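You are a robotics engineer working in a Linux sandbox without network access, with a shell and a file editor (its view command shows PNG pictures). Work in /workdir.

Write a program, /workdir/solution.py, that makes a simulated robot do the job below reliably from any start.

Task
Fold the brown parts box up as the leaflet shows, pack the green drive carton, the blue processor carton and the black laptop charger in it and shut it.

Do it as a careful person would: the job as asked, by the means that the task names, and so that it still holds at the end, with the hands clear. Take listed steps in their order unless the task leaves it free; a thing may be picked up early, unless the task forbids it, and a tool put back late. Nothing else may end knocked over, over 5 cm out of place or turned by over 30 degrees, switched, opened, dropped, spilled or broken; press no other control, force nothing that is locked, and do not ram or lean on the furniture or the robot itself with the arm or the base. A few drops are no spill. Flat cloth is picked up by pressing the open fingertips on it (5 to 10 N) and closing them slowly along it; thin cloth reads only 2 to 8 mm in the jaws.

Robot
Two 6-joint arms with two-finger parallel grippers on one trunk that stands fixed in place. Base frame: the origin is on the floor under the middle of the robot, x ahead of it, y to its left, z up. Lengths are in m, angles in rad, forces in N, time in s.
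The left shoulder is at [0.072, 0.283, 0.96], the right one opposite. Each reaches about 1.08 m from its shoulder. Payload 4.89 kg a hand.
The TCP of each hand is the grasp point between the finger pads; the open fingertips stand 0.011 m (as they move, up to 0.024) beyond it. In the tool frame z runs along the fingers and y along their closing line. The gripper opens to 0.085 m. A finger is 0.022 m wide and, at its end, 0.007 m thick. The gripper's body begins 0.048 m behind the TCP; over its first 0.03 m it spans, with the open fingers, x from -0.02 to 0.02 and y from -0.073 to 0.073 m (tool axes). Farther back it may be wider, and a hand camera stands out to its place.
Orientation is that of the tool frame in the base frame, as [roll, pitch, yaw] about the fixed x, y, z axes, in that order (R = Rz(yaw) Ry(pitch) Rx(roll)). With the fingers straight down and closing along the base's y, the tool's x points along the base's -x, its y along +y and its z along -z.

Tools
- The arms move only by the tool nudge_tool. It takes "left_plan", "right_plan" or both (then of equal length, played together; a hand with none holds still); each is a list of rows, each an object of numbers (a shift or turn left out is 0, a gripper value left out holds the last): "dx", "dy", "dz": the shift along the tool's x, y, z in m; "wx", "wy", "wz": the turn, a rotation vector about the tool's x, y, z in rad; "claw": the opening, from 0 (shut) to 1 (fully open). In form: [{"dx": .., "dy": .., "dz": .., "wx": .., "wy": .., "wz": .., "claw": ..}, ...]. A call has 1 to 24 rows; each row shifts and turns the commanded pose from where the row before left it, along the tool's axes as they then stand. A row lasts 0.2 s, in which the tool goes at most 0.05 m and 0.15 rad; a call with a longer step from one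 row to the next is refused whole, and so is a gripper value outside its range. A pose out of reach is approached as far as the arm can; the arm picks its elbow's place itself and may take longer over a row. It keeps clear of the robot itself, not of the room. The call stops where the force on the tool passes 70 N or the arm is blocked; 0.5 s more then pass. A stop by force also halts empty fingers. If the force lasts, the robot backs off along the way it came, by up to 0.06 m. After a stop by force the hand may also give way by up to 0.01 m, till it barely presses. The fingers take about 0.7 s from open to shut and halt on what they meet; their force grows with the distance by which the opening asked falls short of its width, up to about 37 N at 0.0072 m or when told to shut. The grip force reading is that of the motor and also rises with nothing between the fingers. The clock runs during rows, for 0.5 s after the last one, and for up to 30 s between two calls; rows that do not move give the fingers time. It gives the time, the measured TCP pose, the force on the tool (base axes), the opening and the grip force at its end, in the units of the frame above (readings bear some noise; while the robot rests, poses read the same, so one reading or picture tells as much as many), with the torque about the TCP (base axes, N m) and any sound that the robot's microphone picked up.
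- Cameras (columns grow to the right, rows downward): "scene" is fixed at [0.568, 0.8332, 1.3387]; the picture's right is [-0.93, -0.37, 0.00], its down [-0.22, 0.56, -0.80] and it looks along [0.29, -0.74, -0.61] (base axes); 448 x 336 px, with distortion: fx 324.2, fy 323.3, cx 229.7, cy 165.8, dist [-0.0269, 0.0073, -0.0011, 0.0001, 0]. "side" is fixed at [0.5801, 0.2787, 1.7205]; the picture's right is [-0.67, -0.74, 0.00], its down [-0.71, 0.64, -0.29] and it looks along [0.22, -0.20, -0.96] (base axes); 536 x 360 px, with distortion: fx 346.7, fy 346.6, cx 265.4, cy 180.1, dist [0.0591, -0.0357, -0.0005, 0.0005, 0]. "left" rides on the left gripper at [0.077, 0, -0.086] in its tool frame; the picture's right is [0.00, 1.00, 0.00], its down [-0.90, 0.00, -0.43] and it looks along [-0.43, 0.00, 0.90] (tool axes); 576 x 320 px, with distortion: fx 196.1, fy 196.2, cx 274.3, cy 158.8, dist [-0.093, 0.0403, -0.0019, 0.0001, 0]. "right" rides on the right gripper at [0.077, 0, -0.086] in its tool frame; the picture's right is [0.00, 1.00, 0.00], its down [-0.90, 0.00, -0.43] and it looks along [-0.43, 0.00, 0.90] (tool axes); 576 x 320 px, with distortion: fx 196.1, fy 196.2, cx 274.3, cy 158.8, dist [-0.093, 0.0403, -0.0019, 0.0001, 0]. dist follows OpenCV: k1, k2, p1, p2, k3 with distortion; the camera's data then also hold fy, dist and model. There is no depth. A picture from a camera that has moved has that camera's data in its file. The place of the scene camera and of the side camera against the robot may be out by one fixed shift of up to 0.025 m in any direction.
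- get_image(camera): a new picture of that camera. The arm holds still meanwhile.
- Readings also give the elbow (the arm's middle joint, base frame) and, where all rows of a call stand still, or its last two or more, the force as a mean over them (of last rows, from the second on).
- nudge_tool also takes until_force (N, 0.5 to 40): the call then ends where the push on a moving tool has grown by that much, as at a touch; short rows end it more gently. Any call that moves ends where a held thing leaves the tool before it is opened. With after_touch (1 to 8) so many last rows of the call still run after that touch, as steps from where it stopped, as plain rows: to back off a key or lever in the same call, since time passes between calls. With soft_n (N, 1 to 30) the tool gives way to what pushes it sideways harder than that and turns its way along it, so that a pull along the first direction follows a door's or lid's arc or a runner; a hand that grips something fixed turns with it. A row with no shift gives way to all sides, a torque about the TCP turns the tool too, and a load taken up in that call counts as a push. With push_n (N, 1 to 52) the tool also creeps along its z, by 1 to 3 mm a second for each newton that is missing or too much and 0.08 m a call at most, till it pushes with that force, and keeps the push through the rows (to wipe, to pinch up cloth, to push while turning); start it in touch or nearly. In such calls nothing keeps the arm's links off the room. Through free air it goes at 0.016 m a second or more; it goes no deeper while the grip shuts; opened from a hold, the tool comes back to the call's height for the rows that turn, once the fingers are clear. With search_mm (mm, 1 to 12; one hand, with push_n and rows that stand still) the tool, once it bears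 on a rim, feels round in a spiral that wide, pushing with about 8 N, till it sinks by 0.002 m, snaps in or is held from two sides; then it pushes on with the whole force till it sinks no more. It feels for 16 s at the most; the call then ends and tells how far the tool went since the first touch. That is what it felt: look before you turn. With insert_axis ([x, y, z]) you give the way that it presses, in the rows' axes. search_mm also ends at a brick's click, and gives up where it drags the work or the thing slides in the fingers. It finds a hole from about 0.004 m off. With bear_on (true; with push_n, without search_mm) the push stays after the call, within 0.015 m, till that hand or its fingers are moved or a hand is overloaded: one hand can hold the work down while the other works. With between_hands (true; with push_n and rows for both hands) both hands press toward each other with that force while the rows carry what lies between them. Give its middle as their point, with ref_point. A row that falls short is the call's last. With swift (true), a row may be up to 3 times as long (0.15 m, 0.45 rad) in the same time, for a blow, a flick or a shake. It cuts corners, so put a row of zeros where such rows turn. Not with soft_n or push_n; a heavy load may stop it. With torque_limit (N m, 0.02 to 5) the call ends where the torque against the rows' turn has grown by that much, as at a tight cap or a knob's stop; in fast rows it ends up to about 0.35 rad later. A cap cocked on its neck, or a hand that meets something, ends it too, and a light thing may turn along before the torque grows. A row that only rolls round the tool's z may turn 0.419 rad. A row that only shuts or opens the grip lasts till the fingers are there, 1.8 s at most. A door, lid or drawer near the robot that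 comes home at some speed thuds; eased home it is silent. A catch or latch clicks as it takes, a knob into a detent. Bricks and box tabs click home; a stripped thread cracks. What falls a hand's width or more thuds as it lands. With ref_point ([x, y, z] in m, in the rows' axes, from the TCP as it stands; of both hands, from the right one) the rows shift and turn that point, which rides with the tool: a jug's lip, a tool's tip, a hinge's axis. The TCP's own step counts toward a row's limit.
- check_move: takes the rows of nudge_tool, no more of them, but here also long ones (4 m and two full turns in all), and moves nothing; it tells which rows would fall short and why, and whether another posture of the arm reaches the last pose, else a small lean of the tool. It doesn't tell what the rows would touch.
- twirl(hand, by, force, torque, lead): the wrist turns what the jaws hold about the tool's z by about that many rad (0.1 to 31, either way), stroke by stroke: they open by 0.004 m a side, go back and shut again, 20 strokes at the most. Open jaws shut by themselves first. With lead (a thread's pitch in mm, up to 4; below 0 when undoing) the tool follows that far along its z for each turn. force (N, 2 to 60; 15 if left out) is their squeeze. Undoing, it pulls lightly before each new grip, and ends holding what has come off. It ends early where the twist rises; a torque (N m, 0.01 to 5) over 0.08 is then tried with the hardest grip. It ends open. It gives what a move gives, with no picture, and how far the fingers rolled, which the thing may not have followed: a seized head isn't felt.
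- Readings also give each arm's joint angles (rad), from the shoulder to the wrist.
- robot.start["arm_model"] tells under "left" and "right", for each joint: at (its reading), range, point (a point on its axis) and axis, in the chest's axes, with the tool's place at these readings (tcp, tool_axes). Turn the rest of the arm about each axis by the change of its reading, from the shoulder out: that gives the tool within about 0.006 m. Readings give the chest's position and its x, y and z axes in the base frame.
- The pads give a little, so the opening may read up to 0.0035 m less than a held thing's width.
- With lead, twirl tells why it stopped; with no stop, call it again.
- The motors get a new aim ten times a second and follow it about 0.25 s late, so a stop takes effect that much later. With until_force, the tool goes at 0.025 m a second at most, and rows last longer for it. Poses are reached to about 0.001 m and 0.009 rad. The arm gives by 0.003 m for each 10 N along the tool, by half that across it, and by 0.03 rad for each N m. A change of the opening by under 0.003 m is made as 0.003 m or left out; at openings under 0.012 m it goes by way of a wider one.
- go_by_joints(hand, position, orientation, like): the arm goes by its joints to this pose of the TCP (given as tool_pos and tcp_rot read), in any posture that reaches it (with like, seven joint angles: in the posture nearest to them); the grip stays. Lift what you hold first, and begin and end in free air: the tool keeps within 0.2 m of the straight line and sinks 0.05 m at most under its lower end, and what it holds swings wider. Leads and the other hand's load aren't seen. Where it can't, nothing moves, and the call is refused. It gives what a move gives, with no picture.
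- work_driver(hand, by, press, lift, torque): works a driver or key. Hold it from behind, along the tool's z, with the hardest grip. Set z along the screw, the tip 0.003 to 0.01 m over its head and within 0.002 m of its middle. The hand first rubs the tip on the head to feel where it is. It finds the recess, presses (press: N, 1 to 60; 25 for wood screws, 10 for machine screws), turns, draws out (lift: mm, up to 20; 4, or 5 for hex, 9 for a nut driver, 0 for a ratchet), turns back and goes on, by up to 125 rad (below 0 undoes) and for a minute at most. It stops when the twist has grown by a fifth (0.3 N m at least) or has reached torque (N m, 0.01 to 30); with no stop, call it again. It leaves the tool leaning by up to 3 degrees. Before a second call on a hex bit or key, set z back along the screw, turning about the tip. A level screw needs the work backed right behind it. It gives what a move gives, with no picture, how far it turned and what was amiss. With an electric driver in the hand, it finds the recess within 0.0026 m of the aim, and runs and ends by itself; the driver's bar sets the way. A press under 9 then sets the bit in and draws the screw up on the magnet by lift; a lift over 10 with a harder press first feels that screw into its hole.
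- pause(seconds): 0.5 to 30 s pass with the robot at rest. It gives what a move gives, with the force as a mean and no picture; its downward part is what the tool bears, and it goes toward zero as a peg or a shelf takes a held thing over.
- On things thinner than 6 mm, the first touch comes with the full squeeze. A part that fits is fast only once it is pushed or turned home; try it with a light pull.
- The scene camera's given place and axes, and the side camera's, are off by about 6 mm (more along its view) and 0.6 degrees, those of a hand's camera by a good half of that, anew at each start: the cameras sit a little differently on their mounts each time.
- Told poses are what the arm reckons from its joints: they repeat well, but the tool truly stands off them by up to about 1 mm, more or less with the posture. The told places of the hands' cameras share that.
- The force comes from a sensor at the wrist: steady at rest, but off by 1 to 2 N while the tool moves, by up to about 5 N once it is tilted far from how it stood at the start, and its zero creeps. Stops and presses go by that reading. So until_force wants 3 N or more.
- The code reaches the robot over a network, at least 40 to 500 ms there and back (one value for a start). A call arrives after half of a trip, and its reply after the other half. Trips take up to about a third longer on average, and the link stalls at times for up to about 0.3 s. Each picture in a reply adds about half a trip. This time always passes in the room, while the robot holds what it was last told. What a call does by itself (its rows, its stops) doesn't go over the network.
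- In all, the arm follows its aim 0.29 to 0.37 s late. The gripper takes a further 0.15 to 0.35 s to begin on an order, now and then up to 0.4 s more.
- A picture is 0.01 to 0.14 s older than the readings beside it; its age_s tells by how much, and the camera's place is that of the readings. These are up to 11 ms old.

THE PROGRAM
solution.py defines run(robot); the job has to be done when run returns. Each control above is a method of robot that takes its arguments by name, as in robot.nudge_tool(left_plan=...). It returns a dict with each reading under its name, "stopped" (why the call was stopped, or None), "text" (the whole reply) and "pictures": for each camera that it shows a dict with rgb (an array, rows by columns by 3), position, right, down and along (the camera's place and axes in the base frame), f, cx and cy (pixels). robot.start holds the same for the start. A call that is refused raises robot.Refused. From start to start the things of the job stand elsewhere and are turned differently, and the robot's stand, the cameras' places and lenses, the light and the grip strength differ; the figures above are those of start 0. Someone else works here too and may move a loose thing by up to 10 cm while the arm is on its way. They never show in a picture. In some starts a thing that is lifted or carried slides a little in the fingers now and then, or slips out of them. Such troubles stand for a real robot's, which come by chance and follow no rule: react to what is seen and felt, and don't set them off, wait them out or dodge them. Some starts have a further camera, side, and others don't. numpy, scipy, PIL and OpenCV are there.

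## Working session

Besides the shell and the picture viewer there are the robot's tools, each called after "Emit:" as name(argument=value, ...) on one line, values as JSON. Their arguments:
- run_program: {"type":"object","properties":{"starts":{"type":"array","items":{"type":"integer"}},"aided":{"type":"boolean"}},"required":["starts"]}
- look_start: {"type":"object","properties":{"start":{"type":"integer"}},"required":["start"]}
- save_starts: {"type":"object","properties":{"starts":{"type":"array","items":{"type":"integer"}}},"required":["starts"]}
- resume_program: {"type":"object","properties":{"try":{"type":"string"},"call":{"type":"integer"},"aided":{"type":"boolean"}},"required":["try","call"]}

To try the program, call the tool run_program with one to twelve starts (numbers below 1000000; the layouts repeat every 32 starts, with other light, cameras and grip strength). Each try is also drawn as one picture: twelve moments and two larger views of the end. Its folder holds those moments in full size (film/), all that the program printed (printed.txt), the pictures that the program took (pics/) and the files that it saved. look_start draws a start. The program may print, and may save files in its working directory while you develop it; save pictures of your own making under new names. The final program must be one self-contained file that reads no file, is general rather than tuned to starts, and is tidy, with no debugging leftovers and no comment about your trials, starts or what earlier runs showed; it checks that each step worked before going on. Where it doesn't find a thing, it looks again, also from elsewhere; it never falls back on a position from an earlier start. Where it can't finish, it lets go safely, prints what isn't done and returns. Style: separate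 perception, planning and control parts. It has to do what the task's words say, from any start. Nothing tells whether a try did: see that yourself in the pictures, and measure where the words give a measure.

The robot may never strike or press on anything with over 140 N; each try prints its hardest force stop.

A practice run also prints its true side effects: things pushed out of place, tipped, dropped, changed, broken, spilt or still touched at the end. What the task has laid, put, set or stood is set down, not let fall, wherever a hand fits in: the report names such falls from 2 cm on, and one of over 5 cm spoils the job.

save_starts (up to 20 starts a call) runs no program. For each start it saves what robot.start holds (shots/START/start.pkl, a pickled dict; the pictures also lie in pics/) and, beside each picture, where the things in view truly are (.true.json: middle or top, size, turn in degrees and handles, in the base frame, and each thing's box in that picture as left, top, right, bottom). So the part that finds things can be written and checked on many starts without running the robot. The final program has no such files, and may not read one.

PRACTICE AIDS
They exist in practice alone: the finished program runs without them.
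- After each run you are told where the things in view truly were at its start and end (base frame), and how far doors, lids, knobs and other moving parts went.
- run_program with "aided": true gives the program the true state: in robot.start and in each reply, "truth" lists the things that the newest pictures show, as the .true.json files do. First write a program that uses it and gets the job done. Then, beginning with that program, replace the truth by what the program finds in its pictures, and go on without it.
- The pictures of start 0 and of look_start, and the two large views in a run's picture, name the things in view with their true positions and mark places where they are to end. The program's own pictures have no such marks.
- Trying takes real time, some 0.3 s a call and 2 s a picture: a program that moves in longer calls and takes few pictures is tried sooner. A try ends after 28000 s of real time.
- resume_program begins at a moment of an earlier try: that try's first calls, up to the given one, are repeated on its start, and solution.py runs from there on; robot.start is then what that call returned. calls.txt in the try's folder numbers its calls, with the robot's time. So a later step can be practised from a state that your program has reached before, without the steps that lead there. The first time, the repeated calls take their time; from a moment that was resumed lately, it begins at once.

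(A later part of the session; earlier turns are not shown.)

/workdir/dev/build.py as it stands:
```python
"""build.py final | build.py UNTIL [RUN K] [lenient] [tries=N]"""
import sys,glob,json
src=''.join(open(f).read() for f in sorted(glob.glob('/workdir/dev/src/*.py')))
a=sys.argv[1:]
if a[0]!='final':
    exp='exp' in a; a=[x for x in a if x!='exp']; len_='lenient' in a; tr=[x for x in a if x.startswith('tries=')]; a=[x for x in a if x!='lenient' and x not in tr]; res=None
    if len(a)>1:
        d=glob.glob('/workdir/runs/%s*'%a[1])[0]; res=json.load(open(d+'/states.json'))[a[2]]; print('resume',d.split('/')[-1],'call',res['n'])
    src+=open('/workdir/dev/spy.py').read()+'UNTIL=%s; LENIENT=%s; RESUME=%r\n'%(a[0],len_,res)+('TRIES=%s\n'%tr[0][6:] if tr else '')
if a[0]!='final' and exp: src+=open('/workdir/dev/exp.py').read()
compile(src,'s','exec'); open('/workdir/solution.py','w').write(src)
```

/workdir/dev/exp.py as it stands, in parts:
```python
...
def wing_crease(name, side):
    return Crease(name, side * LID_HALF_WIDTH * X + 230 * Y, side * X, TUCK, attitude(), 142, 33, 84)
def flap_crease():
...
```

```bash
cd /workdir && cat dev/src/5_*.py
```

```text
# ======================================================================================
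# The job
# ======================================================================================

TRIES = 3
SAFE_HEIGHT = 125.0
LOOKOUTS = {'left': Way([0, 200, 220], attitude(-90), FULL_GAP), 'right': Way([0, -110, 200], attitude(90), FULL_GAP)}
PARKED = Way([0, 340, 220], attitude(-90))


class Job:
    def __init__(self, robot):
        self.hands = Hands(robot)
        chest = np.array(robot.start['chest position'])
        self.arms = {side: Arm(robot.start['arm_model'][side], chest) for side in SIDES}
        self.bench = self.box = self.clearance = self.packing_place = None
        self.bends, self.things = {}, {}

    def steps(self):
        return [
            ('find the flat box', self.survey),
            ("slide it to the bench's edge", self.slide_blank),
            ('fold up the near side wall', partial(self.fold_side, 'near side', NEAR)),
            ('fold up the far side wall', partial(self.fold_side, 'far side', FAR)),
            ('fold in the far back ear', partial(self.fold_ear, 'far back ear', FAR, 1)),
            ('fold in the near back ear', partial(self.fold_ear, 'near back ear', NEAR, 1)),
            ('fold in the far front ear', partial(self.fold_ear, 'far front ear', FAR, -1)),
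            ('fold in the near front ear', partial(self.fold_ear, 'near front ear', NEAR, -1)),
            ('raise the front wall', self.raise_front),
            ('roll the front wall over the ears', self.roll_front),
            ("lock the front wall's tabs", self.lock_front),
            ('draw the tray toward the things', self.shift_tray),
            ('raise the back wall', self.raise_back),
            ("fold the lid's near wing", partial(self.fold_lid_edge, wing_crease('near wing', NEAR), 160)),
            ("fold the lid's far wing", partial(self.fold_lid_edge, wing_crease('far wing', FAR), 160)),
            ("fold the lid's flap", partial(self.fold_lid_edge, flap_crease(), 185)),
            ('set the tray level again', self.level_tray),
            *[(f'pack the {thing.name}', partial(self.pack, thing)) for thing in THINGS],
            ('push the box fully onto the bench', self.push_in),
            ('shut the lid', self.shut),
        ]

    def attempt(self, step):
        for number in range(TRIES):
            try:
                if number and self.bends:
                    self.inspect(*SIDES)
                return step()
            except Setback as setback:
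                if number == TRIES - 1:
                    raise
                print(f'Trying again, as {setback}.')
                self.let_go()

    def let_go(self):
        """Eases the grips and lifts the hands clear."""
        frame = self.box or Frame(0.0, 0.0, BENCH_HEIGHT, 0.0)
        for side in SIDES:
            with suppress(Setback):
                self.hands.release(side, frame)
                self.hands.rise(side, frame, SAFE_HEIGHT)

    # ---- Looking ----

    def look_from(self, frame, **ways):
        self.hands.hover(frame, **ways)
        return [self.hands.look(side) for side in ways]

    def survey(self):
        level = Frame(0.0, 0.0, BENCH_HEIGHT, 0.0)
        wide = []
        for x, y, z in ((640, 90, 290), (560, 30, 340), (660, 170, 360)):
            wide = self.look_from(level, left=Way([x, y + 240, z], attitude(), FULL_GAP),
                                  right=Way([x, y - 240, z], attitude(), FULL_GAP))
            with suppress(Setback):
                self.bench = find_bench(wide, BENCH_HEIGHT)
                self.box = find_blank(wide, self.bench).frame
                break
        else:
            raise Setback("the bench and the flat box aren't in view")
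        close = self.look_from(self.bench, left=Way([170, 560, 240], attitude(-90), FULL_GAP),
                               right=Way([130, 100, 240], attitude(90), FULL_GAP))
        self.box = calibrate([(self.box, wide), (find_blank(close, self.bench).frame, close)], self.hands.mounts)[-1]
        self.bench = fit_bench(wide + close, self.bench)
        self.spot_things(wide + close)
        self.clearance = Clearance(wide + close, self.bench, self.box, self.things)
        self.packing_place = packing_place(self.clearance, self.bench)

    def refind_blank(self, views):
        """Tells by how far the flat blank is off where it was thought to be."""
        fit = fit_box(views, self.box, {})
        if support(fit) < 0.6:
            fit = find_blank(views, self.bench)
        error, self.box = self.box.place_of(fit.frame), fit.frame
        return np.linalg.norm(error)

    def inspect(self, *sides, bent=None):
        """Finds the box's place anew, and checks that the hinges in `bent` are bent at least about so."""
        bent = bent or {}
        for side in sides:
            self.hands.rise(side, self.box, 170 if 'back' in self.bends else SAFE_HEIGHT)
        views = self.look_from(self.box, **{side: LOOKOUTS[side] for side in sides})
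        fit = find_box(views, self.box, {**self.bends, **bent})
        self.box = fit.frame
        for name, bend in bent.items():
            if not looks_bent(views, self.box, {**fit.bends, name: bend}, name):
                raise Setback(f"the {name} hasn't stayed folded")
        self.bends.update(bent, **{name: fit.bends[name] for name in ('floor', 'back', 'lid') if name in fit.bends})

    def spot_things(self, views):
        """Notes the things that these views show, and gives them."""
        seen = {thing: find_thing(views, thing, self.bench, (0, 460), (0, 700)) for thing in THINGS}
        seen = {thing: frame for thing, frame in seen.items() if frame}
        self.things.update(seen)
        return seen

    def locate(self, thing):
        for x, y, yaw in ((130, 110, 90), (90, 150, 0), (130, 260, 90), (150, 190, 45)):
            self.hands.rise('right', self.bench, 200)
            if thing in self.spot_things(self.look_from(self.bench, right=Way([x, y, 240], attitude(yaw), FULL_GAP))):
                return self.things[thing]
        raise Setback(f"the {thing.name} isn't in view")

    def still_there(self, thing, frame, way):
        """Looks at the thing from a waypoint over it, and corrects its place. Tells whether that was near."""
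        last = self.things[thing]
        for aside in (0, -55):
            views = self.look_from(frame, right=way.moved(aside * way.turn[:, 0] + abs(aside) / 2 * UP))
            seen = find_thing(views, thing, last, (-140, 140), (-140, 140))
            if seen:
                self.things[thing] = seen
                x, y, yaw = last.place_of(seen)
                return np.hypot(x, y) < 8 and abs(wrap(yaw, thing.period)) < 10
        self.locate(thing)
        return False

    # ---- Sliding the blank ----

    def slide_blank(self):
        goal = folding_place(self.clearance, self.bench)
        for _ in range(14):
            start = self.bench.place_of(self.box)
            if np.all(abs(self.bench.child(*goal).place_of(self.box)) < (5, 12, 2.5)):
                break
            stops = plan_slide(self.clearance, start, goal)
            self.drag(stops[:max(2, np.argmax(np.append(abs(stops[:, 2] - start[2]) > 42, True)))])
        else:
            raise Setback("the blank doesn't follow the fingers")
        self.inspect(*SIDES)

    def drag(self, stops):
        """Presses two fingertips on the blank and takes it through the stops."""
        hands, bench = self.hands, self.bench
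        paths = plan_drag(self.arms, bench, stops)

        def at(index, z, gap=0.0):
            return {side: path[index].at_height(z)._replace(gap=gap) for side, path in paths.items()}

        if self.refind_blank(self.look_from(bench, **at(0, 110, FULL_GAP))) > 12:
            return
        hands.hover(bench, **at(0, 60))
        hands.hover(bench, **at(0, 40))
        if not hands.move(bench, **at(0, -15), step=5, until_force=4):
            raise Setback("the fingers don't find the blank")
        hands.move(bench, **at(0, -2), step=3)
        if min(hands.force(side, bench)[2] for side in SIDES) < 5:
            raise Setback("the fingers don't bear on the blank")
        felt = hands.way('left', bench).tip[2] - CARD
        hands.move(bench, **{side: [way.at_height(felt - 2) for way in path] for side, path in paths.items()}, step=6)
        hands.move(bench, **at(-1, 30), step=10)
        self.box = bench.child(*stops[-1], z=felt)
        self.bench = bench.child(0, 0, z=felt)
        self.refind_blank(self.look_from(bench, **at(-1, 150, FULL_GAP)))

    # ---- Folding ----

    def bite(self, crease, z, force):
        """Sets the left fingertip against a flat panel's edge.

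        Gives the crease as felt and the depth of the bite, which is None if the panel stands up already.
        """
        hands, box = self.hands, self.box
        first = crease.at_edge(0, 5, z)
        hands.move(box, left=[crease.beside(z + 1.5), crease.at_edge(0, 0, z + 1), first], step=3)
        depth = 5 + hands.press('left', box, first, -crease.out, force, 9)
        if hands.force('left', box) @ crease.out < 0.4 * force:
            return crease, None
        felt = (hands.way('left', box).tip - crease.at_edge(0, 0, z).tip) @ crease.out
        return crease._replace(hinge=crease.hinge + felt * crease.out), depth + felt

    def prise(self, crease):
        """On the bench there is no getting under an edge, so friction lifts the panel till it keeps a set."""
        hands, box = self.hands, self.box
        for force in (16, 18, 21):
            felt, depth = self.bite(crease, -2.5, force)
            if depth is None:
                return crease, None
            hands.move(box, left=[felt.at_edge(angle, depth + angle / 25, -2.5 * max(1 - angle / 20, 0))
                                  for angle in np.linspace(0, 38, 7)[1:]])
            lifted = hands.force('left', box) @ crease.out > 4
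            hands.move(box, left=[felt.beside(25).moved(3 * crease.out), felt.beside(1.5)])
            if lifted:
                return felt, depth
        raise Setback(f'the {crease.name} slips off the fingertip')

    def bend(self, crease):
        """The left fingertip bends a flat panel over, while the right hand holds the box down."""
        hands, box, out = self.hands, self.box, crease.out
        overhangs = out[0] < 0
        hands.rise('left', box, 100)
        hands.hover(box, left=[crease.beside(100), crease.beside(-10 if overhangs else 5)])
        if overhangs:
            start, low = 0, -10
            crease, depth = self.bite(crease, low - 1, 12)
        else:
            start, low = 12, 1 - crease.length * np.sin(np.radians(12))
            crease, depth = self.prise(crease)
            hands.move(box, left=crease.at_edge(start, 5, low - 1), step=4)
        hands.move(box, left=[crease.at_edge(angle, 5, low) for angle in np.linspace(start, 65, 12)])
        if depth is not None and hands.force('left', box) @ out < 1.5:
            raise Setback(f'the {crease.name} slipped off the fingertip')
        aim = crease.over + 3
        hands.move(box, left=[crease.on_face(angle) for angle in np.linspace(80, aim, 10)], step=6)
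        for _ in range(3):
            missing = crease.over - crease.bend_at(hands.way('left', box).tip)
            if missing < 1:
                break
            aim += 1.6 * missing
            hands.move(box, left=crease.on_face(aim), step=3)
        hands.wait(15)
        clear = crease.on_face(85).moved(22 * out)
        hands.move(box, left=[crease.on_face(angle) for angle in (125, 105, 85)] + [clear, clear.moved(45 * UP)], step=12)
        self.inspect('left', bent={crease.name: crease.rest})

    def hold_floor(self, side):
        if side == 'right':
            self.hands.hold('right', self.box, (0, -50, 7), attitude(0, 30, -90), 45)
        else:
            self.hands.hold('left', self.box, (-10, 35, 7), attitude(0, 30, 90), 35)

    def hold_tray(self):
        self.hands.hold('right', self.box, (0, -5, 8), attitude(90, 22, -90), 35)

    def fold_side(self, name, side):
        self.hold_floor('right')
        self.bend(side_crease(name, side))

    def fold_ear(self, name, side, end):
        """Sweeps the ear round and pinches it against its side wall, from where it springs back square."""
        hands = self.hands
        if end > 0:
            hand, turn, pinch = 'left', attitude(-90), 12
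            self.hold_floor('right')
        else:
            hand, turn, pinch = 'right', attitude(90, 10, -110), 15
            if 'right' in hands.bearing:
                self.inspect('right')
            self.hold_floor('left')
        inward, outward = ear_ways(side, end, turn)
        hands.hover(self.box, **{hand: [inward[0].at_height(SAFE_HEIGHT), inward[0]]})
        hands.move(self.box, **{hand: inward}, step=12, settle=1)
        hands.move(self.box, **{hand: inward[-1].asking(pinch)}, settle=4)
        hands.move(self.box, **{hand: [inward[-1]] * 3 + outward}, step=12)
        self.inspect(hand, bent={name: 88})

    def raise_front(self):
        """The level right hand takes the front wall's overhanging end and swings it up."""
        hands, box = self.hands, self.box
        self.hold_floor('left')
        tipping = [Way([-70, -166, 130], attitude(), 25), Way([-90, -166, 130], about(Y, -45) @ attitude(-45), 25),
                   Way([-125, -166, 70], LEVEL, 25)]
        hands.hover(box, right=tipping + [front_grip(0, 0, 25, -120)])
        hands.move(box, right=front_grip(0, 0, 25), step=10)
        hands.move(box, right=front_grip(0, 0, 5), settle=4)
        hands.move(box, right=[front_grip(front, 4, 5) for front in np.linspace(0, 90, 14)[1:]]
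                   + [front_grip(90, top, 5) for top in np.linspace(4, 40, 6)[1:]])
        hands.wait(5)
        hands.move(box, right=[front_grip(90 - 40 * share, 40 - 22 * share, 5) for share in np.linspace(0, 1, 8)[1:]])
        hands.move(box, right=[front_grip(50, 18, 24)] * 6 + [front_grip(50, 18, 24, -135)], step=15)
        hands.hover(box, right=[Way([-135, -150, 150], about(Y, -60) @ attitude()), Way([0, -175, 150], attitude())])
        self.inspect('right', bent={'front': 51, 'top': 13})

    def roll_front(self):
        hands, box = self.hands, self.box
        self.hold_floor('left')
        inward, outward = roll_ways()
        hands.hover(box, right=[inward[0].at_height(160), inward[0]])
        hands.move(box, right=inward, step=9)
        if hands.force('right', box)[2] < 3:
            raise Setback("the front wall doesn't bear against the fingertip")
        hands.wait(5)
        hands.move(box, right=outward, step=12)
        self.inspect('right', bent={'front': 52, 'top': 57, 'inner': 10})

    def lock_front(self):
        """The fingers close on both layers of the front wall like pliers, and rock till the tabs click in."""
        hands, box = self.hands, self.box
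        self.hold_floor('left')
        wide, clicks = pliers_way(-23), hands.clicks
        hands.hover(box, right=[wide.moved([0, -70, 100]), wide.moved([0, -70, 55])])
        hands.move(box, right=[wide.moved([0, -65, 0]), wide.moved([0, -35, 3])], step=10)
        hands.move(box, right=[wide.moved([0, -15, 2]), wide], step=6, settle=2)
        for slopes in ((-23, 0), (0, 25), (25, 50), (50, 70)):
            hands.move(box, right=[pliers_way(slope) for slope in np.linspace(*slopes, 5)[1:]], settle=1)
        hands.move(box, right=front_pinch(-12).moved(2 * Y).asking(28), settle=2)
        hands.move(box, right=front_pinch(-12), settle=4)
        for stroke in range(16):
            hands.move(box, right=front_pinch((-6, 0, 6, 0)[stroke % 4], 20 - stroke / 4), settle=3)
            if hands.clicks >= clicks + 2:
                break
        hands.move(box, right=front_pinch(), settle=1)
        hands.move(box, right=front_pinch().asking(30), settle=3)
        hands.move(box, right=front_pinch(z=120).asking(30), step=15)
        if hands.clicks < clicks + 2:
            raise Setback("the tabs haven't clicked in")
        self.bends.update(top=80, inner=99)
        self.inspect('right', bent={'front': 90})

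    def pinch_front(self, way):
        self.hands.hover(self.box, right=way.drawn_back(88).asking(35))
        self.hands.move(self.box, right=way.asking(35), step=15)
        self.hands.move(self.box, right=way, settle=3)
        if not 6 < self.hands.gap('right') < 14:
            raise Setback("the front wall isn't between the fingers")

    def unpinch_front(self, way):
        self.hands.move(self.box, right=way.asking(30), settle=3)
        self.hands.move(self.box, right=way.drawn_back(88).asking(30), step=20)

    def shift_tray(self):
        self.inspect('left')
        goal = self.bench.child(*self.packing_place)
        if np.any(abs(goal.place_of(self.box)) > (6, 20, 4)):
            way = front_pinch(z=22).moved(-Y)
            self.pinch_front(way)
            self.hands.move(goal, right=way, step=6, settle=2)
            self.box = goal
            self.unpinch_front(way)
            self.inspect(*SIDES)
        if np.any(abs(goal.place_of(self.box)) > (8, 25, 6)):
            raise Setback("the tray didn't follow the fingers")

    def raise_back(self):
        """A slanting fingertip hooks under the back wall's overhanging end and swings it up."""
        hands, box = self.hands, self.box
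        self.hold_tray()
        outside = back_hook(0).moved([-35, 0, -4])
        hands.hover(box, left=[outside.at_height(130), outside])
        hands.move(box, left=back_hook(0).moved(-4 * UP), step=8)
        hands.move(box, left=[back_hook(angle) for angle in np.linspace(0, 78, 14)])
        hands.wait(5)
        hands.move(box, left=[back_hook(angle) for angle in np.linspace(78, 20, 8)[1:]])
        hands.move(box, left=back_hook(20).moved(-70 * X), step=15)
        self.inspect('left', bent={'back': 35})

    def fold_lid_edge(self, crease, hold_y):
        """The right fingertip presses the lid flat on the bench; the empty tray tips up meanwhile."""
        self.hands.hold('right', self.box, (0, hold_y, 7), attitude(0, 30, -90), 45)
        self.bend(crease)

    def level_tray(self):
        """Takes the tray by its front wall and lowers it, if it has stayed tipped."""
        self.inspect(*SIDES)
        if self.bends['floor'] > 5:
            ways = [tipped(front_pinch(z=30).moved(-Y), tilt) for tilt in np.linspace(self.bends['floor'], 0, 12)]
            self.hands.hover(self.box, left=PARKED)
            self.pinch_front(ways[0])
            self.hands.move(self.box, right=ways)
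            self.unpinch_front(ways[-1])
            self.inspect(*SIDES)
        if self.bends['floor'] > 5:
            raise Setback('the tray is still tipped')

    # ---- Packing ----

    def obstacles(self, thing):
        return ([(frame, other.corners) for other, frame in self.things.items() if other is not thing]
                + [(self.box, corners) for corners in TRAY_OBSTACLES])

    def pack(self, thing):
        self.hands.hover(self.box, left=PARKED)
        self.locate(thing)
        for _ in range(8):
            if lies_inside(thing, self.box, self.things[thing]):
                return
            grasp = plan_grasp(self.arms['right'], self.bench, thing, self.things[thing], self.obstacles(thing))
            if grasp is None:
                self.fetch(thing)
            elif self.still_there(thing, grasp.frame, Way(np.array([0, 0, 85]), attitude(), grasp.gap)):
                self.transfer(thing, grasp)
        raise Setback(f'the {thing.name} cannot be had')

    def fetch(self, thing):
        """Draws the thing to where it can be grasped, with a fingertip on its top."""
        hands, bench = self.hands, self.bench
        plan = plan_fetch(self.arms['right'], bench, self.box, thing, self.things[thing], self.obstacles(thing))
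        if plan is None:
            raise Setback(f'the {thing.name} is hemmed in')
        goal, turn = plan

        def over(frame, z):
            return Way(np.append(bench.local(frame.origin)[:2], thing.height + z), turn)

        hands.move(bench, right=Way(np.array([140, 150, 170]), turn))
        if not self.still_there(thing, bench, over(self.things[thing], 70)):
            return
        hands.hover(bench, right=[over(self.things[thing], z) for z in (70, 30)])
        touched = hands.move(bench, right=over(self.things[thing], -8), step=5, until_force=3)
        way = hands.way('right', bench)
        if touched and way.tip[2] < thing.height + 14:
            way = way.moved(hands.press('right', bench, way, -UP, 7, 6) * -UP)
            hands.move(bench, right=over(goal, 0).at_height(way.tip[2]), step=8)
        hands.rise('right', bench, 100)
        hands.move(bench, right=Way(np.array([140, 150, 170]), turn))
        self.locate(thing)

    def transfer(self, thing, grasp):
        """Takes the thing to its berth in the tray. If it doesn't go in, it is put back."""
        frame = self.things[thing]
        source = frame.child(0, 0, round(frame.place_of(grasp.frame)[2] / 90) * 90)
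        berth = self.box.child(*thing.berth, 90, CARD)
        self.grip(thing, source, grasp.gap)
        try:
            self.carry(thing, source, self.box.child(20, -60, 90), berth)
            self.set_down(thing, berth)
        except Setback:
            if self.holds(thing):
                self.hands.rise('right', self.bench, CARRY_HEIGHT + 25, holding(thing).asked)
                self.carry(thing, source)
                self.set_down(thing, source)
            raise
        self.things[thing] = berth.child(0, 0, -thing.grip_yaw)
        self.still_there(thing, berth, Way(np.array([0, 0, 110]), attitude(), FULL_GAP))

    def holds(self, thing):
        return thing.grip - thing.squeeze + 0.9 < self.hands.gap('right') < thing.grip + 2.5

    def grip(self, thing, spot, gap):
        hands, way = self.hands, holding(thing).asking(gap)
        hands.hover(spot, right=[way.at_height(85), way.at_height(65)])
        if hands.move(spot, right=way, step=5, until_force=4):
            raise Setback(f'the fingers met something beside the {thing.name}')
        hands.move(spot, right=holding(thing), settle=4)
        if not self.holds(thing):
            raise Setback(f"the {thing.name} isn't square between the fingers")

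    def carry(self, thing, *spots):
        """Takes the held thing over these spots, one after the other."""
        ways = [holding(thing)._replace(tip=self.bench.local(spot.origin), turn=attitude(spot.yaw - self.bench.yaw))
                .at_height(thing.grip_height + CARRY_HEIGHT) for spot in spots]
        self.hands.move(self.bench, right=ways, step=25, carrying=True)
        self.hands.hover(self.bench, right=ways[-1])
        if not self.holds(thing):
            raise Setback(f'the {thing.name} has left the fingers')

    def set_down(self, thing, spot):
        hands, way = self.hands, holding(thing)
        hands.move(spot, right=way.at_height(1), step=5, until_force=3, carrying=True)
        way = way.at_height(hands.way('right', spot).tip[2])
        if way.tip[2] > thing.grip_height + 13:
            raise Setback(f"the {thing.name} doesn't go down")
        hands.move(spot, right=way.asking(thing.grip + 7), settle=3)
        hands.move(spot, right=way.at_height(95).asking(thing.grip + 7), step=15)

    # ---- Shutting ----

    def push_in(self):
        """Both open fingertips push the near side wall till the box no longer hangs over the edge."""
        hands, bench = self.hands, self.bench
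        x, y, _ = bench.place_of(self.box)
        way = Way(np.array([-HALF_WIDTH - CARD / 2 - FLANK, 0, 14]), attitude(), FULL_GAP)
        outside = way.moved(-14 * X)
        hands.hover(self.box, right=[outside.at_height(SAFE_HEIGHT), outside.at_height(70)])
        hands.move(self.box, right=outside, step=15)
        goal = bench.child(max(x, HALF_WIDTH + 14), y)
        hands.move(goal, right=way, step=5, settle=1)
        self.box = goal
        hands.move(goal, right=[outside, outside.at_height(SAFE_HEIGHT)], step=20)
        self.inspect(*SIDES)
        if bench.place_of(self.box)[0] < HALF_WIDTH + 4:
            raise Setback("the box didn't follow the fingers")

    def shut(self):
        hands, box = self.hands, self.box
        hands.hold('right', box, (0, -83, 54), attitude(90, 30, -90), 20)
        sweep = [lid_push(*stop) for stop in SHUTTING_SWEEP]
        behind = sweep[0].moved(25 * Y)
        hands.hover(box, left=[behind.at_height(220), behind])
        if hands.move(box, left=sweep, step=8, until_force=9):
            raise Setback("the lid's edges catch on the walls")
        hands.press('left', box, sweep[-1], -UP, 8, 12)
        if hands.force('left', box)[2] < 4:
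            raise Setback("the lid doesn't bear against the fingertip")
        hands.wait(30)
        hands.rise('left', box, 200)
        self.inspect(*SIDES, bent={'back': 88, 'lid': 90})


def run(robot):
    job = Job(robot)
    steps = job.steps()
    for number, (_, step) in enumerate(steps):
        try:
            job.attempt(step)
        except (Setback, robot.Refused) as setback:
            job.let_go()
            print(f'Stopped, as {setback}. Not done: ' + '; '.join(title for title, _ in steps[number:]) + '.')
            return
    print('The box is folded, packed and shut.')
```

```bash
cd /workdir && sed -i 's/attitude(), 142, 33, 84/attitude(), 148, 33, 88/' dev/exp.py && python3 dev/build.py 22 030_start9 13 lenient exp
```

```text
resume 030_start9 call 159
```

Emit:
resume_program(try="030_start9", call=159, aided=true)

```text
start 9: the program ran to its end; ended at 770 s after 114 calls; force stops 0; side effects: none; picture: runs/035_start9/film.png
truly, at the start (base frame, m): brown parts box middle [0.754, 0.135, 0.741], turned 5.0 degrees; green drive carton middle [0.766, -0.129, 0.749], turned -117.0 degrees; brown parts box inside top [0.754, 0.137, 0.743], turned 5.0 degrees; blue processor carton middle [0.646, -0.146, 0.75], turned -104.0 degrees; black laptop charger middle [0.919, -0.127, 0.753], turned 103.0 degrees; brown parts box lid middle [0.739, 0.334, 0.741], turned to 0.0 degrees (shut 90.0, open 0.0); brown parts box lid flap middle [0.731, 0.426, 0.741], turned to 0.0 degrees (shut 90.0, open 0.0); brown parts box left lid wing middle [0.632, 0.329, 0.741], turned to 0.0 degrees (shut 90.0, open 0.0); large fan rotor middle [0.91, -0.38, 0.961], turned to 0.0 degrees (shut 0.0, open 360.0); large case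 fan middle [0.91, -0.38, 0.96], turned -90.0 degrees; brown parts box back wall middle [0.746, 0.237, 0.741], turned to -0.0 degrees (shut 90.0, open 0.0); brown parts box right lid wing middle [0.844, 0.346, 0.741], turned to 0.0 degrees (shut 90.0, open 0.0); brown parts box left back ear middle [0.63, 0.228, 0.741], turned to 0.0 degrees (shut 90.0, open 0.0); dirty fan middle [0.66, 0.56, 0.752], turned -90.0 degrees; brown parts box right back ear middle [0.863, 0.246, 0.741], turned to 0.0 degrees (shut 90.0, open 0.0); small fan rotor middle [0.91, -0.52, 0.961], turned to 0.0 degrees (shut 0.0, open 360.0)
truly, at the end (base frame, m): brown parts box middle [0.635, 0.109, 0.741], turned -2.0 degrees; green drive carton middle [0.766, -0.129, 0.749], turned -117.0 degrees; brown parts box inside top [0.635, 0.111, 0.743], turned -2.0 degrees; blue processor carton middle [0.646, -0.146, 0.75], turned -104.0 degrees; black laptop charger middle [0.919, -0.127, 0.753], turned 103.0 degrees; brown parts box wall top middle [0.633, 0.035, 0.793], turned to 86.0 degrees (shut 90.0, open 0.0); brown parts box front wall middle [0.633, 0.032, 0.767], turned to 89.5 degrees (shut 90.0, open 0.0); brown parts box lid flap middle [0.633, 0.044, 0.773], turned to 87.8 degrees (shut 90.0, open 0.0); brown parts box inner wall middle [0.633, 0.039, 0.768], turned to 93.1 degrees (shut 90.0, open 0.0); brown parts box lid middle [0.635, 0.116, 0.793], turned to 91.8 degrees (shut 90.0, open 0.0); brown parts box right lid wing middle [0.723, 0.11, 0.774], turned to 88.7 degrees (shut 90.0, open 0.0); brown parts box right side middle [0.727, 0.106, 0.767], turned to 90.0 degrees (shut 90.0, open 0.0); brown parts box left lid wing middle [0.548, 0.115, 0.774], turned to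 88.9 degrees (shut 90.0, open 0.0); brown parts box left side middle [0.544, 0.112, 0.767], turned to 89.9 degrees (shut 90.0, open 0.0); brown parts box back wall middle [0.637, 0.187, 0.767], turned to 87.5 degrees (shut 90.0, open 0.0); brown parts box right back ear middle [0.7, 0.18, 0.767], turned to 89.8 degrees (shut 90.0, open 0.0)
truly, parts that move: brown parts box lid turns from 90 (shut) to 0 (open) degrees: 0 at the start, -1 to 92.4 on the way, 91.8 at the end; brown parts box lid flap turns from 90 (shut) to 0 (open) degrees: 0 at the start, 0 to 136.7 on the way, 87.8 at the end; brown parts box left lid wing turns from 90 (shut) to 0 (open) degrees: 0 at the start, -6 to 148.7 on the way, 88.9 at the end; large fan rotor turns from 0 (shut) to 360 (open) degrees: 0 at the start, 0 to 0 on the way, 0 at the end; brown parts box back wall turns from 90 (shut) to 0 (open) degrees: -0 at the start, -0 to 90.6 on the way, 87.5 at the end; brown parts box right lid wing turns from 90 (shut) to 0 (open) degrees: 0 at the start, 0 to 148.5 on the way, 88.7 at the end; brown parts box left back ear turns from 90 (shut) to 0 (open) degrees: 0 at the start, 0 to 97 on the way, 96.2 at the end; brown parts box right back ear turns from 90 (shut) to 0 (open) degrees: 0 at the start, 0 to 93.7 on the way, 89.8 at the end
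```

```bash
cd /workdir && dev/last | sed -n '/== 21/,$p' | cut -c1-260
```

```text
== 21 shut the lid (t=572) bench [580.2 -219.4 740.1 -0.1] box [636.7 112.0 740.1 -1.3]
#220 shut:606 R[0.5 -83.2 154.1] 
#221 shut:606 R[0.6 -83.2 68.8][0.2 0.7 1.1] 
#222 shut:606 R[-0.4 -83.4 54.5] 
#223 shut:606 R[-1.1 -83.6 49.2][4.0 -1.3 17.7] 
#224 shut:609 L[0.1 291.0 29.3] 
#225 shut:610 L[-0.3 179.6 147.5][0.1 0.6 -1.2] bw=57 lid=2 box[-2 -0 1 0 0] 
#226 shut:610 L[0.4 49.2 128.7][-0.8 2.1 0.7] bw=90 lid=25 
#227 shut:612 L[0.1 30.7 119.3][-0.1 2.2 0.2] lid=39 
#228 shut:613  
   >> sweep z 119.3 F [-0.64 1.59 0.40] R [2.54 -1.84 19.70] bw=90.6 lid=38.6 flap=81.3 Lw=88.9 Rw=88.7 Lbe=96.2 fw=90.5 tot 129.2
#229 shut:612 L[0.2 24.1 115.5][-0.1 2.2 0.2] lid=43 
#230 shut:613  
   >> sweep z 115.3 F [0.17 1.20 0.80] R [2.45 -2.14 19.50] bw=90.5 lid=43.4 flap=81.3 Lw=88.9 Rw=88.7 Lbe=96.2 fw=90.5 tot 133.9
#231 shut:612 L[0.0 15.5 112.5][0.1 1.8 -0.1] lid=48 
#232 shut:613  
   >> sweep z 112.6 F [-0.23 1.39 0.20] R [2.05 -2.05 20.00] bw=90.5 lid=48.5 flap=81.3 Lw=88.9 Rw=88.7 Lbe=96.2 fw=90.5 tot 139.0
#233 shut:612 L[-0.2 6.1 109.3][0.4 1.6 0.1] lid=54 
#234 shut:613  
   >> sweep z 109.3 F [0.47 1.21 0.20] R [2.16 -2.45 19.60] bw=90.5 lid=53.6 flap=81.3 Lw=88.9 Rw=88.7 Lbe=96.2 fw=90.5 tot 144.1
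#235 shut:612 L[0.5 -5.6 102.1][-0.2 1.3 0.5] lid=60 
#236 shut:613  
   >> sweep z 102.1 F [0.28 1.01 0.70] R [2.05 -1.95 19.70] bw=90.5 lid=60.6 flap=81.3 Lw=88.9 Rw=88.7 Lbe=96.2 fw=90.5 tot 151.1
#237 shut:615 R[-2.2 -92.2 78.7] 
#238 shut:615  
   >> free z 101.9 F [-0.01 0.50 0.90] R [-0.10 -0.10 -0.10] bw=90.5 lid=60.7 flap=81.3 Lw=88.9 Rw=88.7 Lbe=96.2 fw=89.5 tot 151.2
#239 shut:617 R[0.1 -78.5 87.4] flap=87 
#240 shut:617  
   >> flap86 z 101.9 F [-0.21 0.60 0.90] R [0.21 -0.50 0.20] bw=90.5 lid=60.7 flap=86.9 Lw=88.9 Rw=88.7 Lbe=96.2 fw=89.5 tot 151.2
#241 shut:617 R[0.2 -75.3 85.7][-0.4 -1.2 0.9] flap=92 
#242 shut:617  
   >> flap92 z 101.7 F [0.29 0.61 0.20] R [-0.18 -1.00 1.20] bw=90.5 lid=60.8 flap=92.4 Lw=88.9 Rw=88.7 Lbe=96.2 fw=89.5 tot 151.3
#243 shut:617 R[0.4 -71.1 83.8][-0.3 -1.4 1.1] flap=98 
#244 shut:617  
   >> flap100 z 101.8 F [-0.03 1.10 0.70] R [-0.47 -1.21 0.80] bw=90.5 lid=61.1 flap=98.2 Lw=88.9 Rw=88.7 Lbe=96.2 fw=89.5 tot 151.6
#245 shut:619 L[0.7 -17.1 92.5][0.3 0.5 1.2] R[0.1 -73.0 66.3] lid=68 flap=100 box[-2 2 1 0 0] 
#246 shut:619  
   >> tuck69 z 92.4 F [0.19 0.30 0.50] R [-0.09 -0.40 0.70] bw=90.5 lid=68.4 flap=98.8 Lw=88.9 Rw=88.7 Lbe=96.2 fw=89.5 tot 158.9
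#247 shut:619 L[0.8 -24.5 85.9][-1.5 7.0 8.7] R[0.3 -75.7 55.8][0.3 -2.6 2.7] lid=72 flap=97 
#248 shut:619  
   >> tuck75 z 85.9 F [-1.36 6.67 8.50] R [0.46 -2.39 2.80] bw=90.6 lid=72.1 flap=97.1 Lw=88.9 Rw=88.7 Lbe=96.2 fw=89.5 tot 162.7
#249 shut:619 L[0.6 -33.1 71.6][-0.6 1.3 1.6] R[0.5 -77.4 53.9][0.0 -1.3 0.5] Rbe=94 wt=86 iw=93 lid=81 box[-1 0 1 -1 0] 
#250 shut:619  
   >> tuck81 z 71.6 F [-0.52 0.99 1.30] R [0.62 -0.99 0.70] bw=90.5 lid=80.8 flap=96.8 Lw=88.9 Rw=88.7 Lbe=96.2 fw=89.5 tot 171.3
#251 shut:620 R[0.0 -109.6 70.4] Rbe=92 
#252 shut:620  
   >> off z 71.3 F [-0.00 0.10 0.60] R [0.30 -0.09 -0.30] bw=90.5 lid=81.1 flap=96.4 Lw=88.9 Rw=88.7 Lbe=96.2 fw=89.4 tot 171.6
#253 shut:622 L[0.4 -36.7 61.6][0.4 0.7 1.1] lid=87 flap=93 box[-2 -3 1 -1 0] 
#254 shut:622  
   >> sweep z 61.5 F [0.38 0.81 0.90] R [0.20 0.10 -0.10] bw=90.5 lid=86.7 flap=93.1 Lw=88.9 Rw=88.7 Lbe=96.2 fw=89.4 tot 177.2
#255 shut:622 L[0.5 -38.1 52.5] lid=92 flap=88 
#256 shut:622  
   >> sweep z 52.4 F [0.40 0.11 0.60] R [0.30 0.21 -0.10] bw=90.3 lid=92.1 flap=88.1 Lw=88.9 Rw=88.7 Lbe=96.2 fw=89.4 tot 182.4
#257 shut:623 L[0.5 -37.8 51.7][-1.1 0.4 5.8] 
#259 shut:623  
   >> pressed z 51.6 F [-1.51 0.26 6.90] R [0.30 -0.19 0.00] bw=90.3 lid=92.4 flap=87.9 Lw=88.9 Rw=88.7 Lbe=96.2 fw=89.4 tot 182.7
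#260 shut:624  
#261 shut:626 L[0.3 -37.5 57.8] bw=88 
#262 shut:626 Rbe=90 
   >> up z 57.9 F [0.10 0.10 -0.50] R [0.40 0.01 -0.10] bw=87.5 lid=91.8 flap=87.8 Lw=88.9 Rw=88.7 Lbe=96.2 fw=89.5 tot 179.3
#263 shut:626 L[0.3 -37.6 63.6] 
#264 shut:626  
   >> up z 63.6 F [0.00 0.00 -0.50] R [0.40 0.11 -0.20] bw=87.5 lid=91.8 flap=87.8 Lw=88.9 Rw=88.7 Lbe=96.2 fw=89.5 tot 179.3
#265 shut:626 L[0.4 -37.8 80.7] 
#266 shut:626  
   >> up z 80.6 F [0.60 0.11 -0.50] R [0.10 0.00 -0.30] bw=87.5 lid=91.8 flap=87.8 Lw=88.9 Rw=88.7 Lbe=96.2 fw=89.5 tot 179.3
#267 shut:626 L[0.6 -37.6 151.3] 
#268 shut:626  
   >> up z 151.1 F [-0.09 -0.40 -0.60] R [0.20 -0.10 -0.20] bw=87.5 lid=91.8 flap=87.8 Lw=88.9 Rw=88.7 Lbe=96.2 fw=89.5 tot 179.3
#269 shut:627  
   >> rest z 151.1 F [0.20 -0.10 -0.60] R [0.30 0.01 -0.30] bw=87.5 lid=91.8 flap=87.8 Lw=88.9 Rw=88.7 Lbe=96.2 fw=89.5 tot 179.3
#270 shut:627  
   >> rest z 151.1 F [-0.20 0.10 -0.70] R [0.20 -0.20 -0.50] bw=87.5 lid=91.8 flap=87.8 Lw=88.9 Rw=88.7 Lbe=96.2 fw=89.5 tot 179.3
#271 shut:627  
   >> rest z 151.1 F [0.10 0.10 -0.90] R [0.10 0.00 -0.30] bw=87.5 lid=91.8 flap=87.8 Lw=88.9 Rw=88.7 Lbe=96.2 fw=89.5 tot 179.3
#272 shut:627  
   >> rest z 151.1 F [0.21 -0.30 -0.60] R [0.00 0.00 -0.40] bw=87.5 lid=91.8 flap=87.8 Lw=88.9 Rw=88.7 Lbe=96.2 fw=89.5 tot 179.3
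#273 shut:627  
   >> rest z 151.1 F [0.11 -0.30 -0.70] R [0.30 0.11 -0.30] bw=87.5 lid=91.8 flap=87.8 Lw=88.9 Rw=88.7 Lbe=96.2 fw=89.5 tot 179.3
== end t=770 Ls=90 Rs=90 Lbe=96 Rbe=90 fw=90 wt=86 iw=93 bw=88 lid=92 flap=88 Lw=89 Rw=89
```

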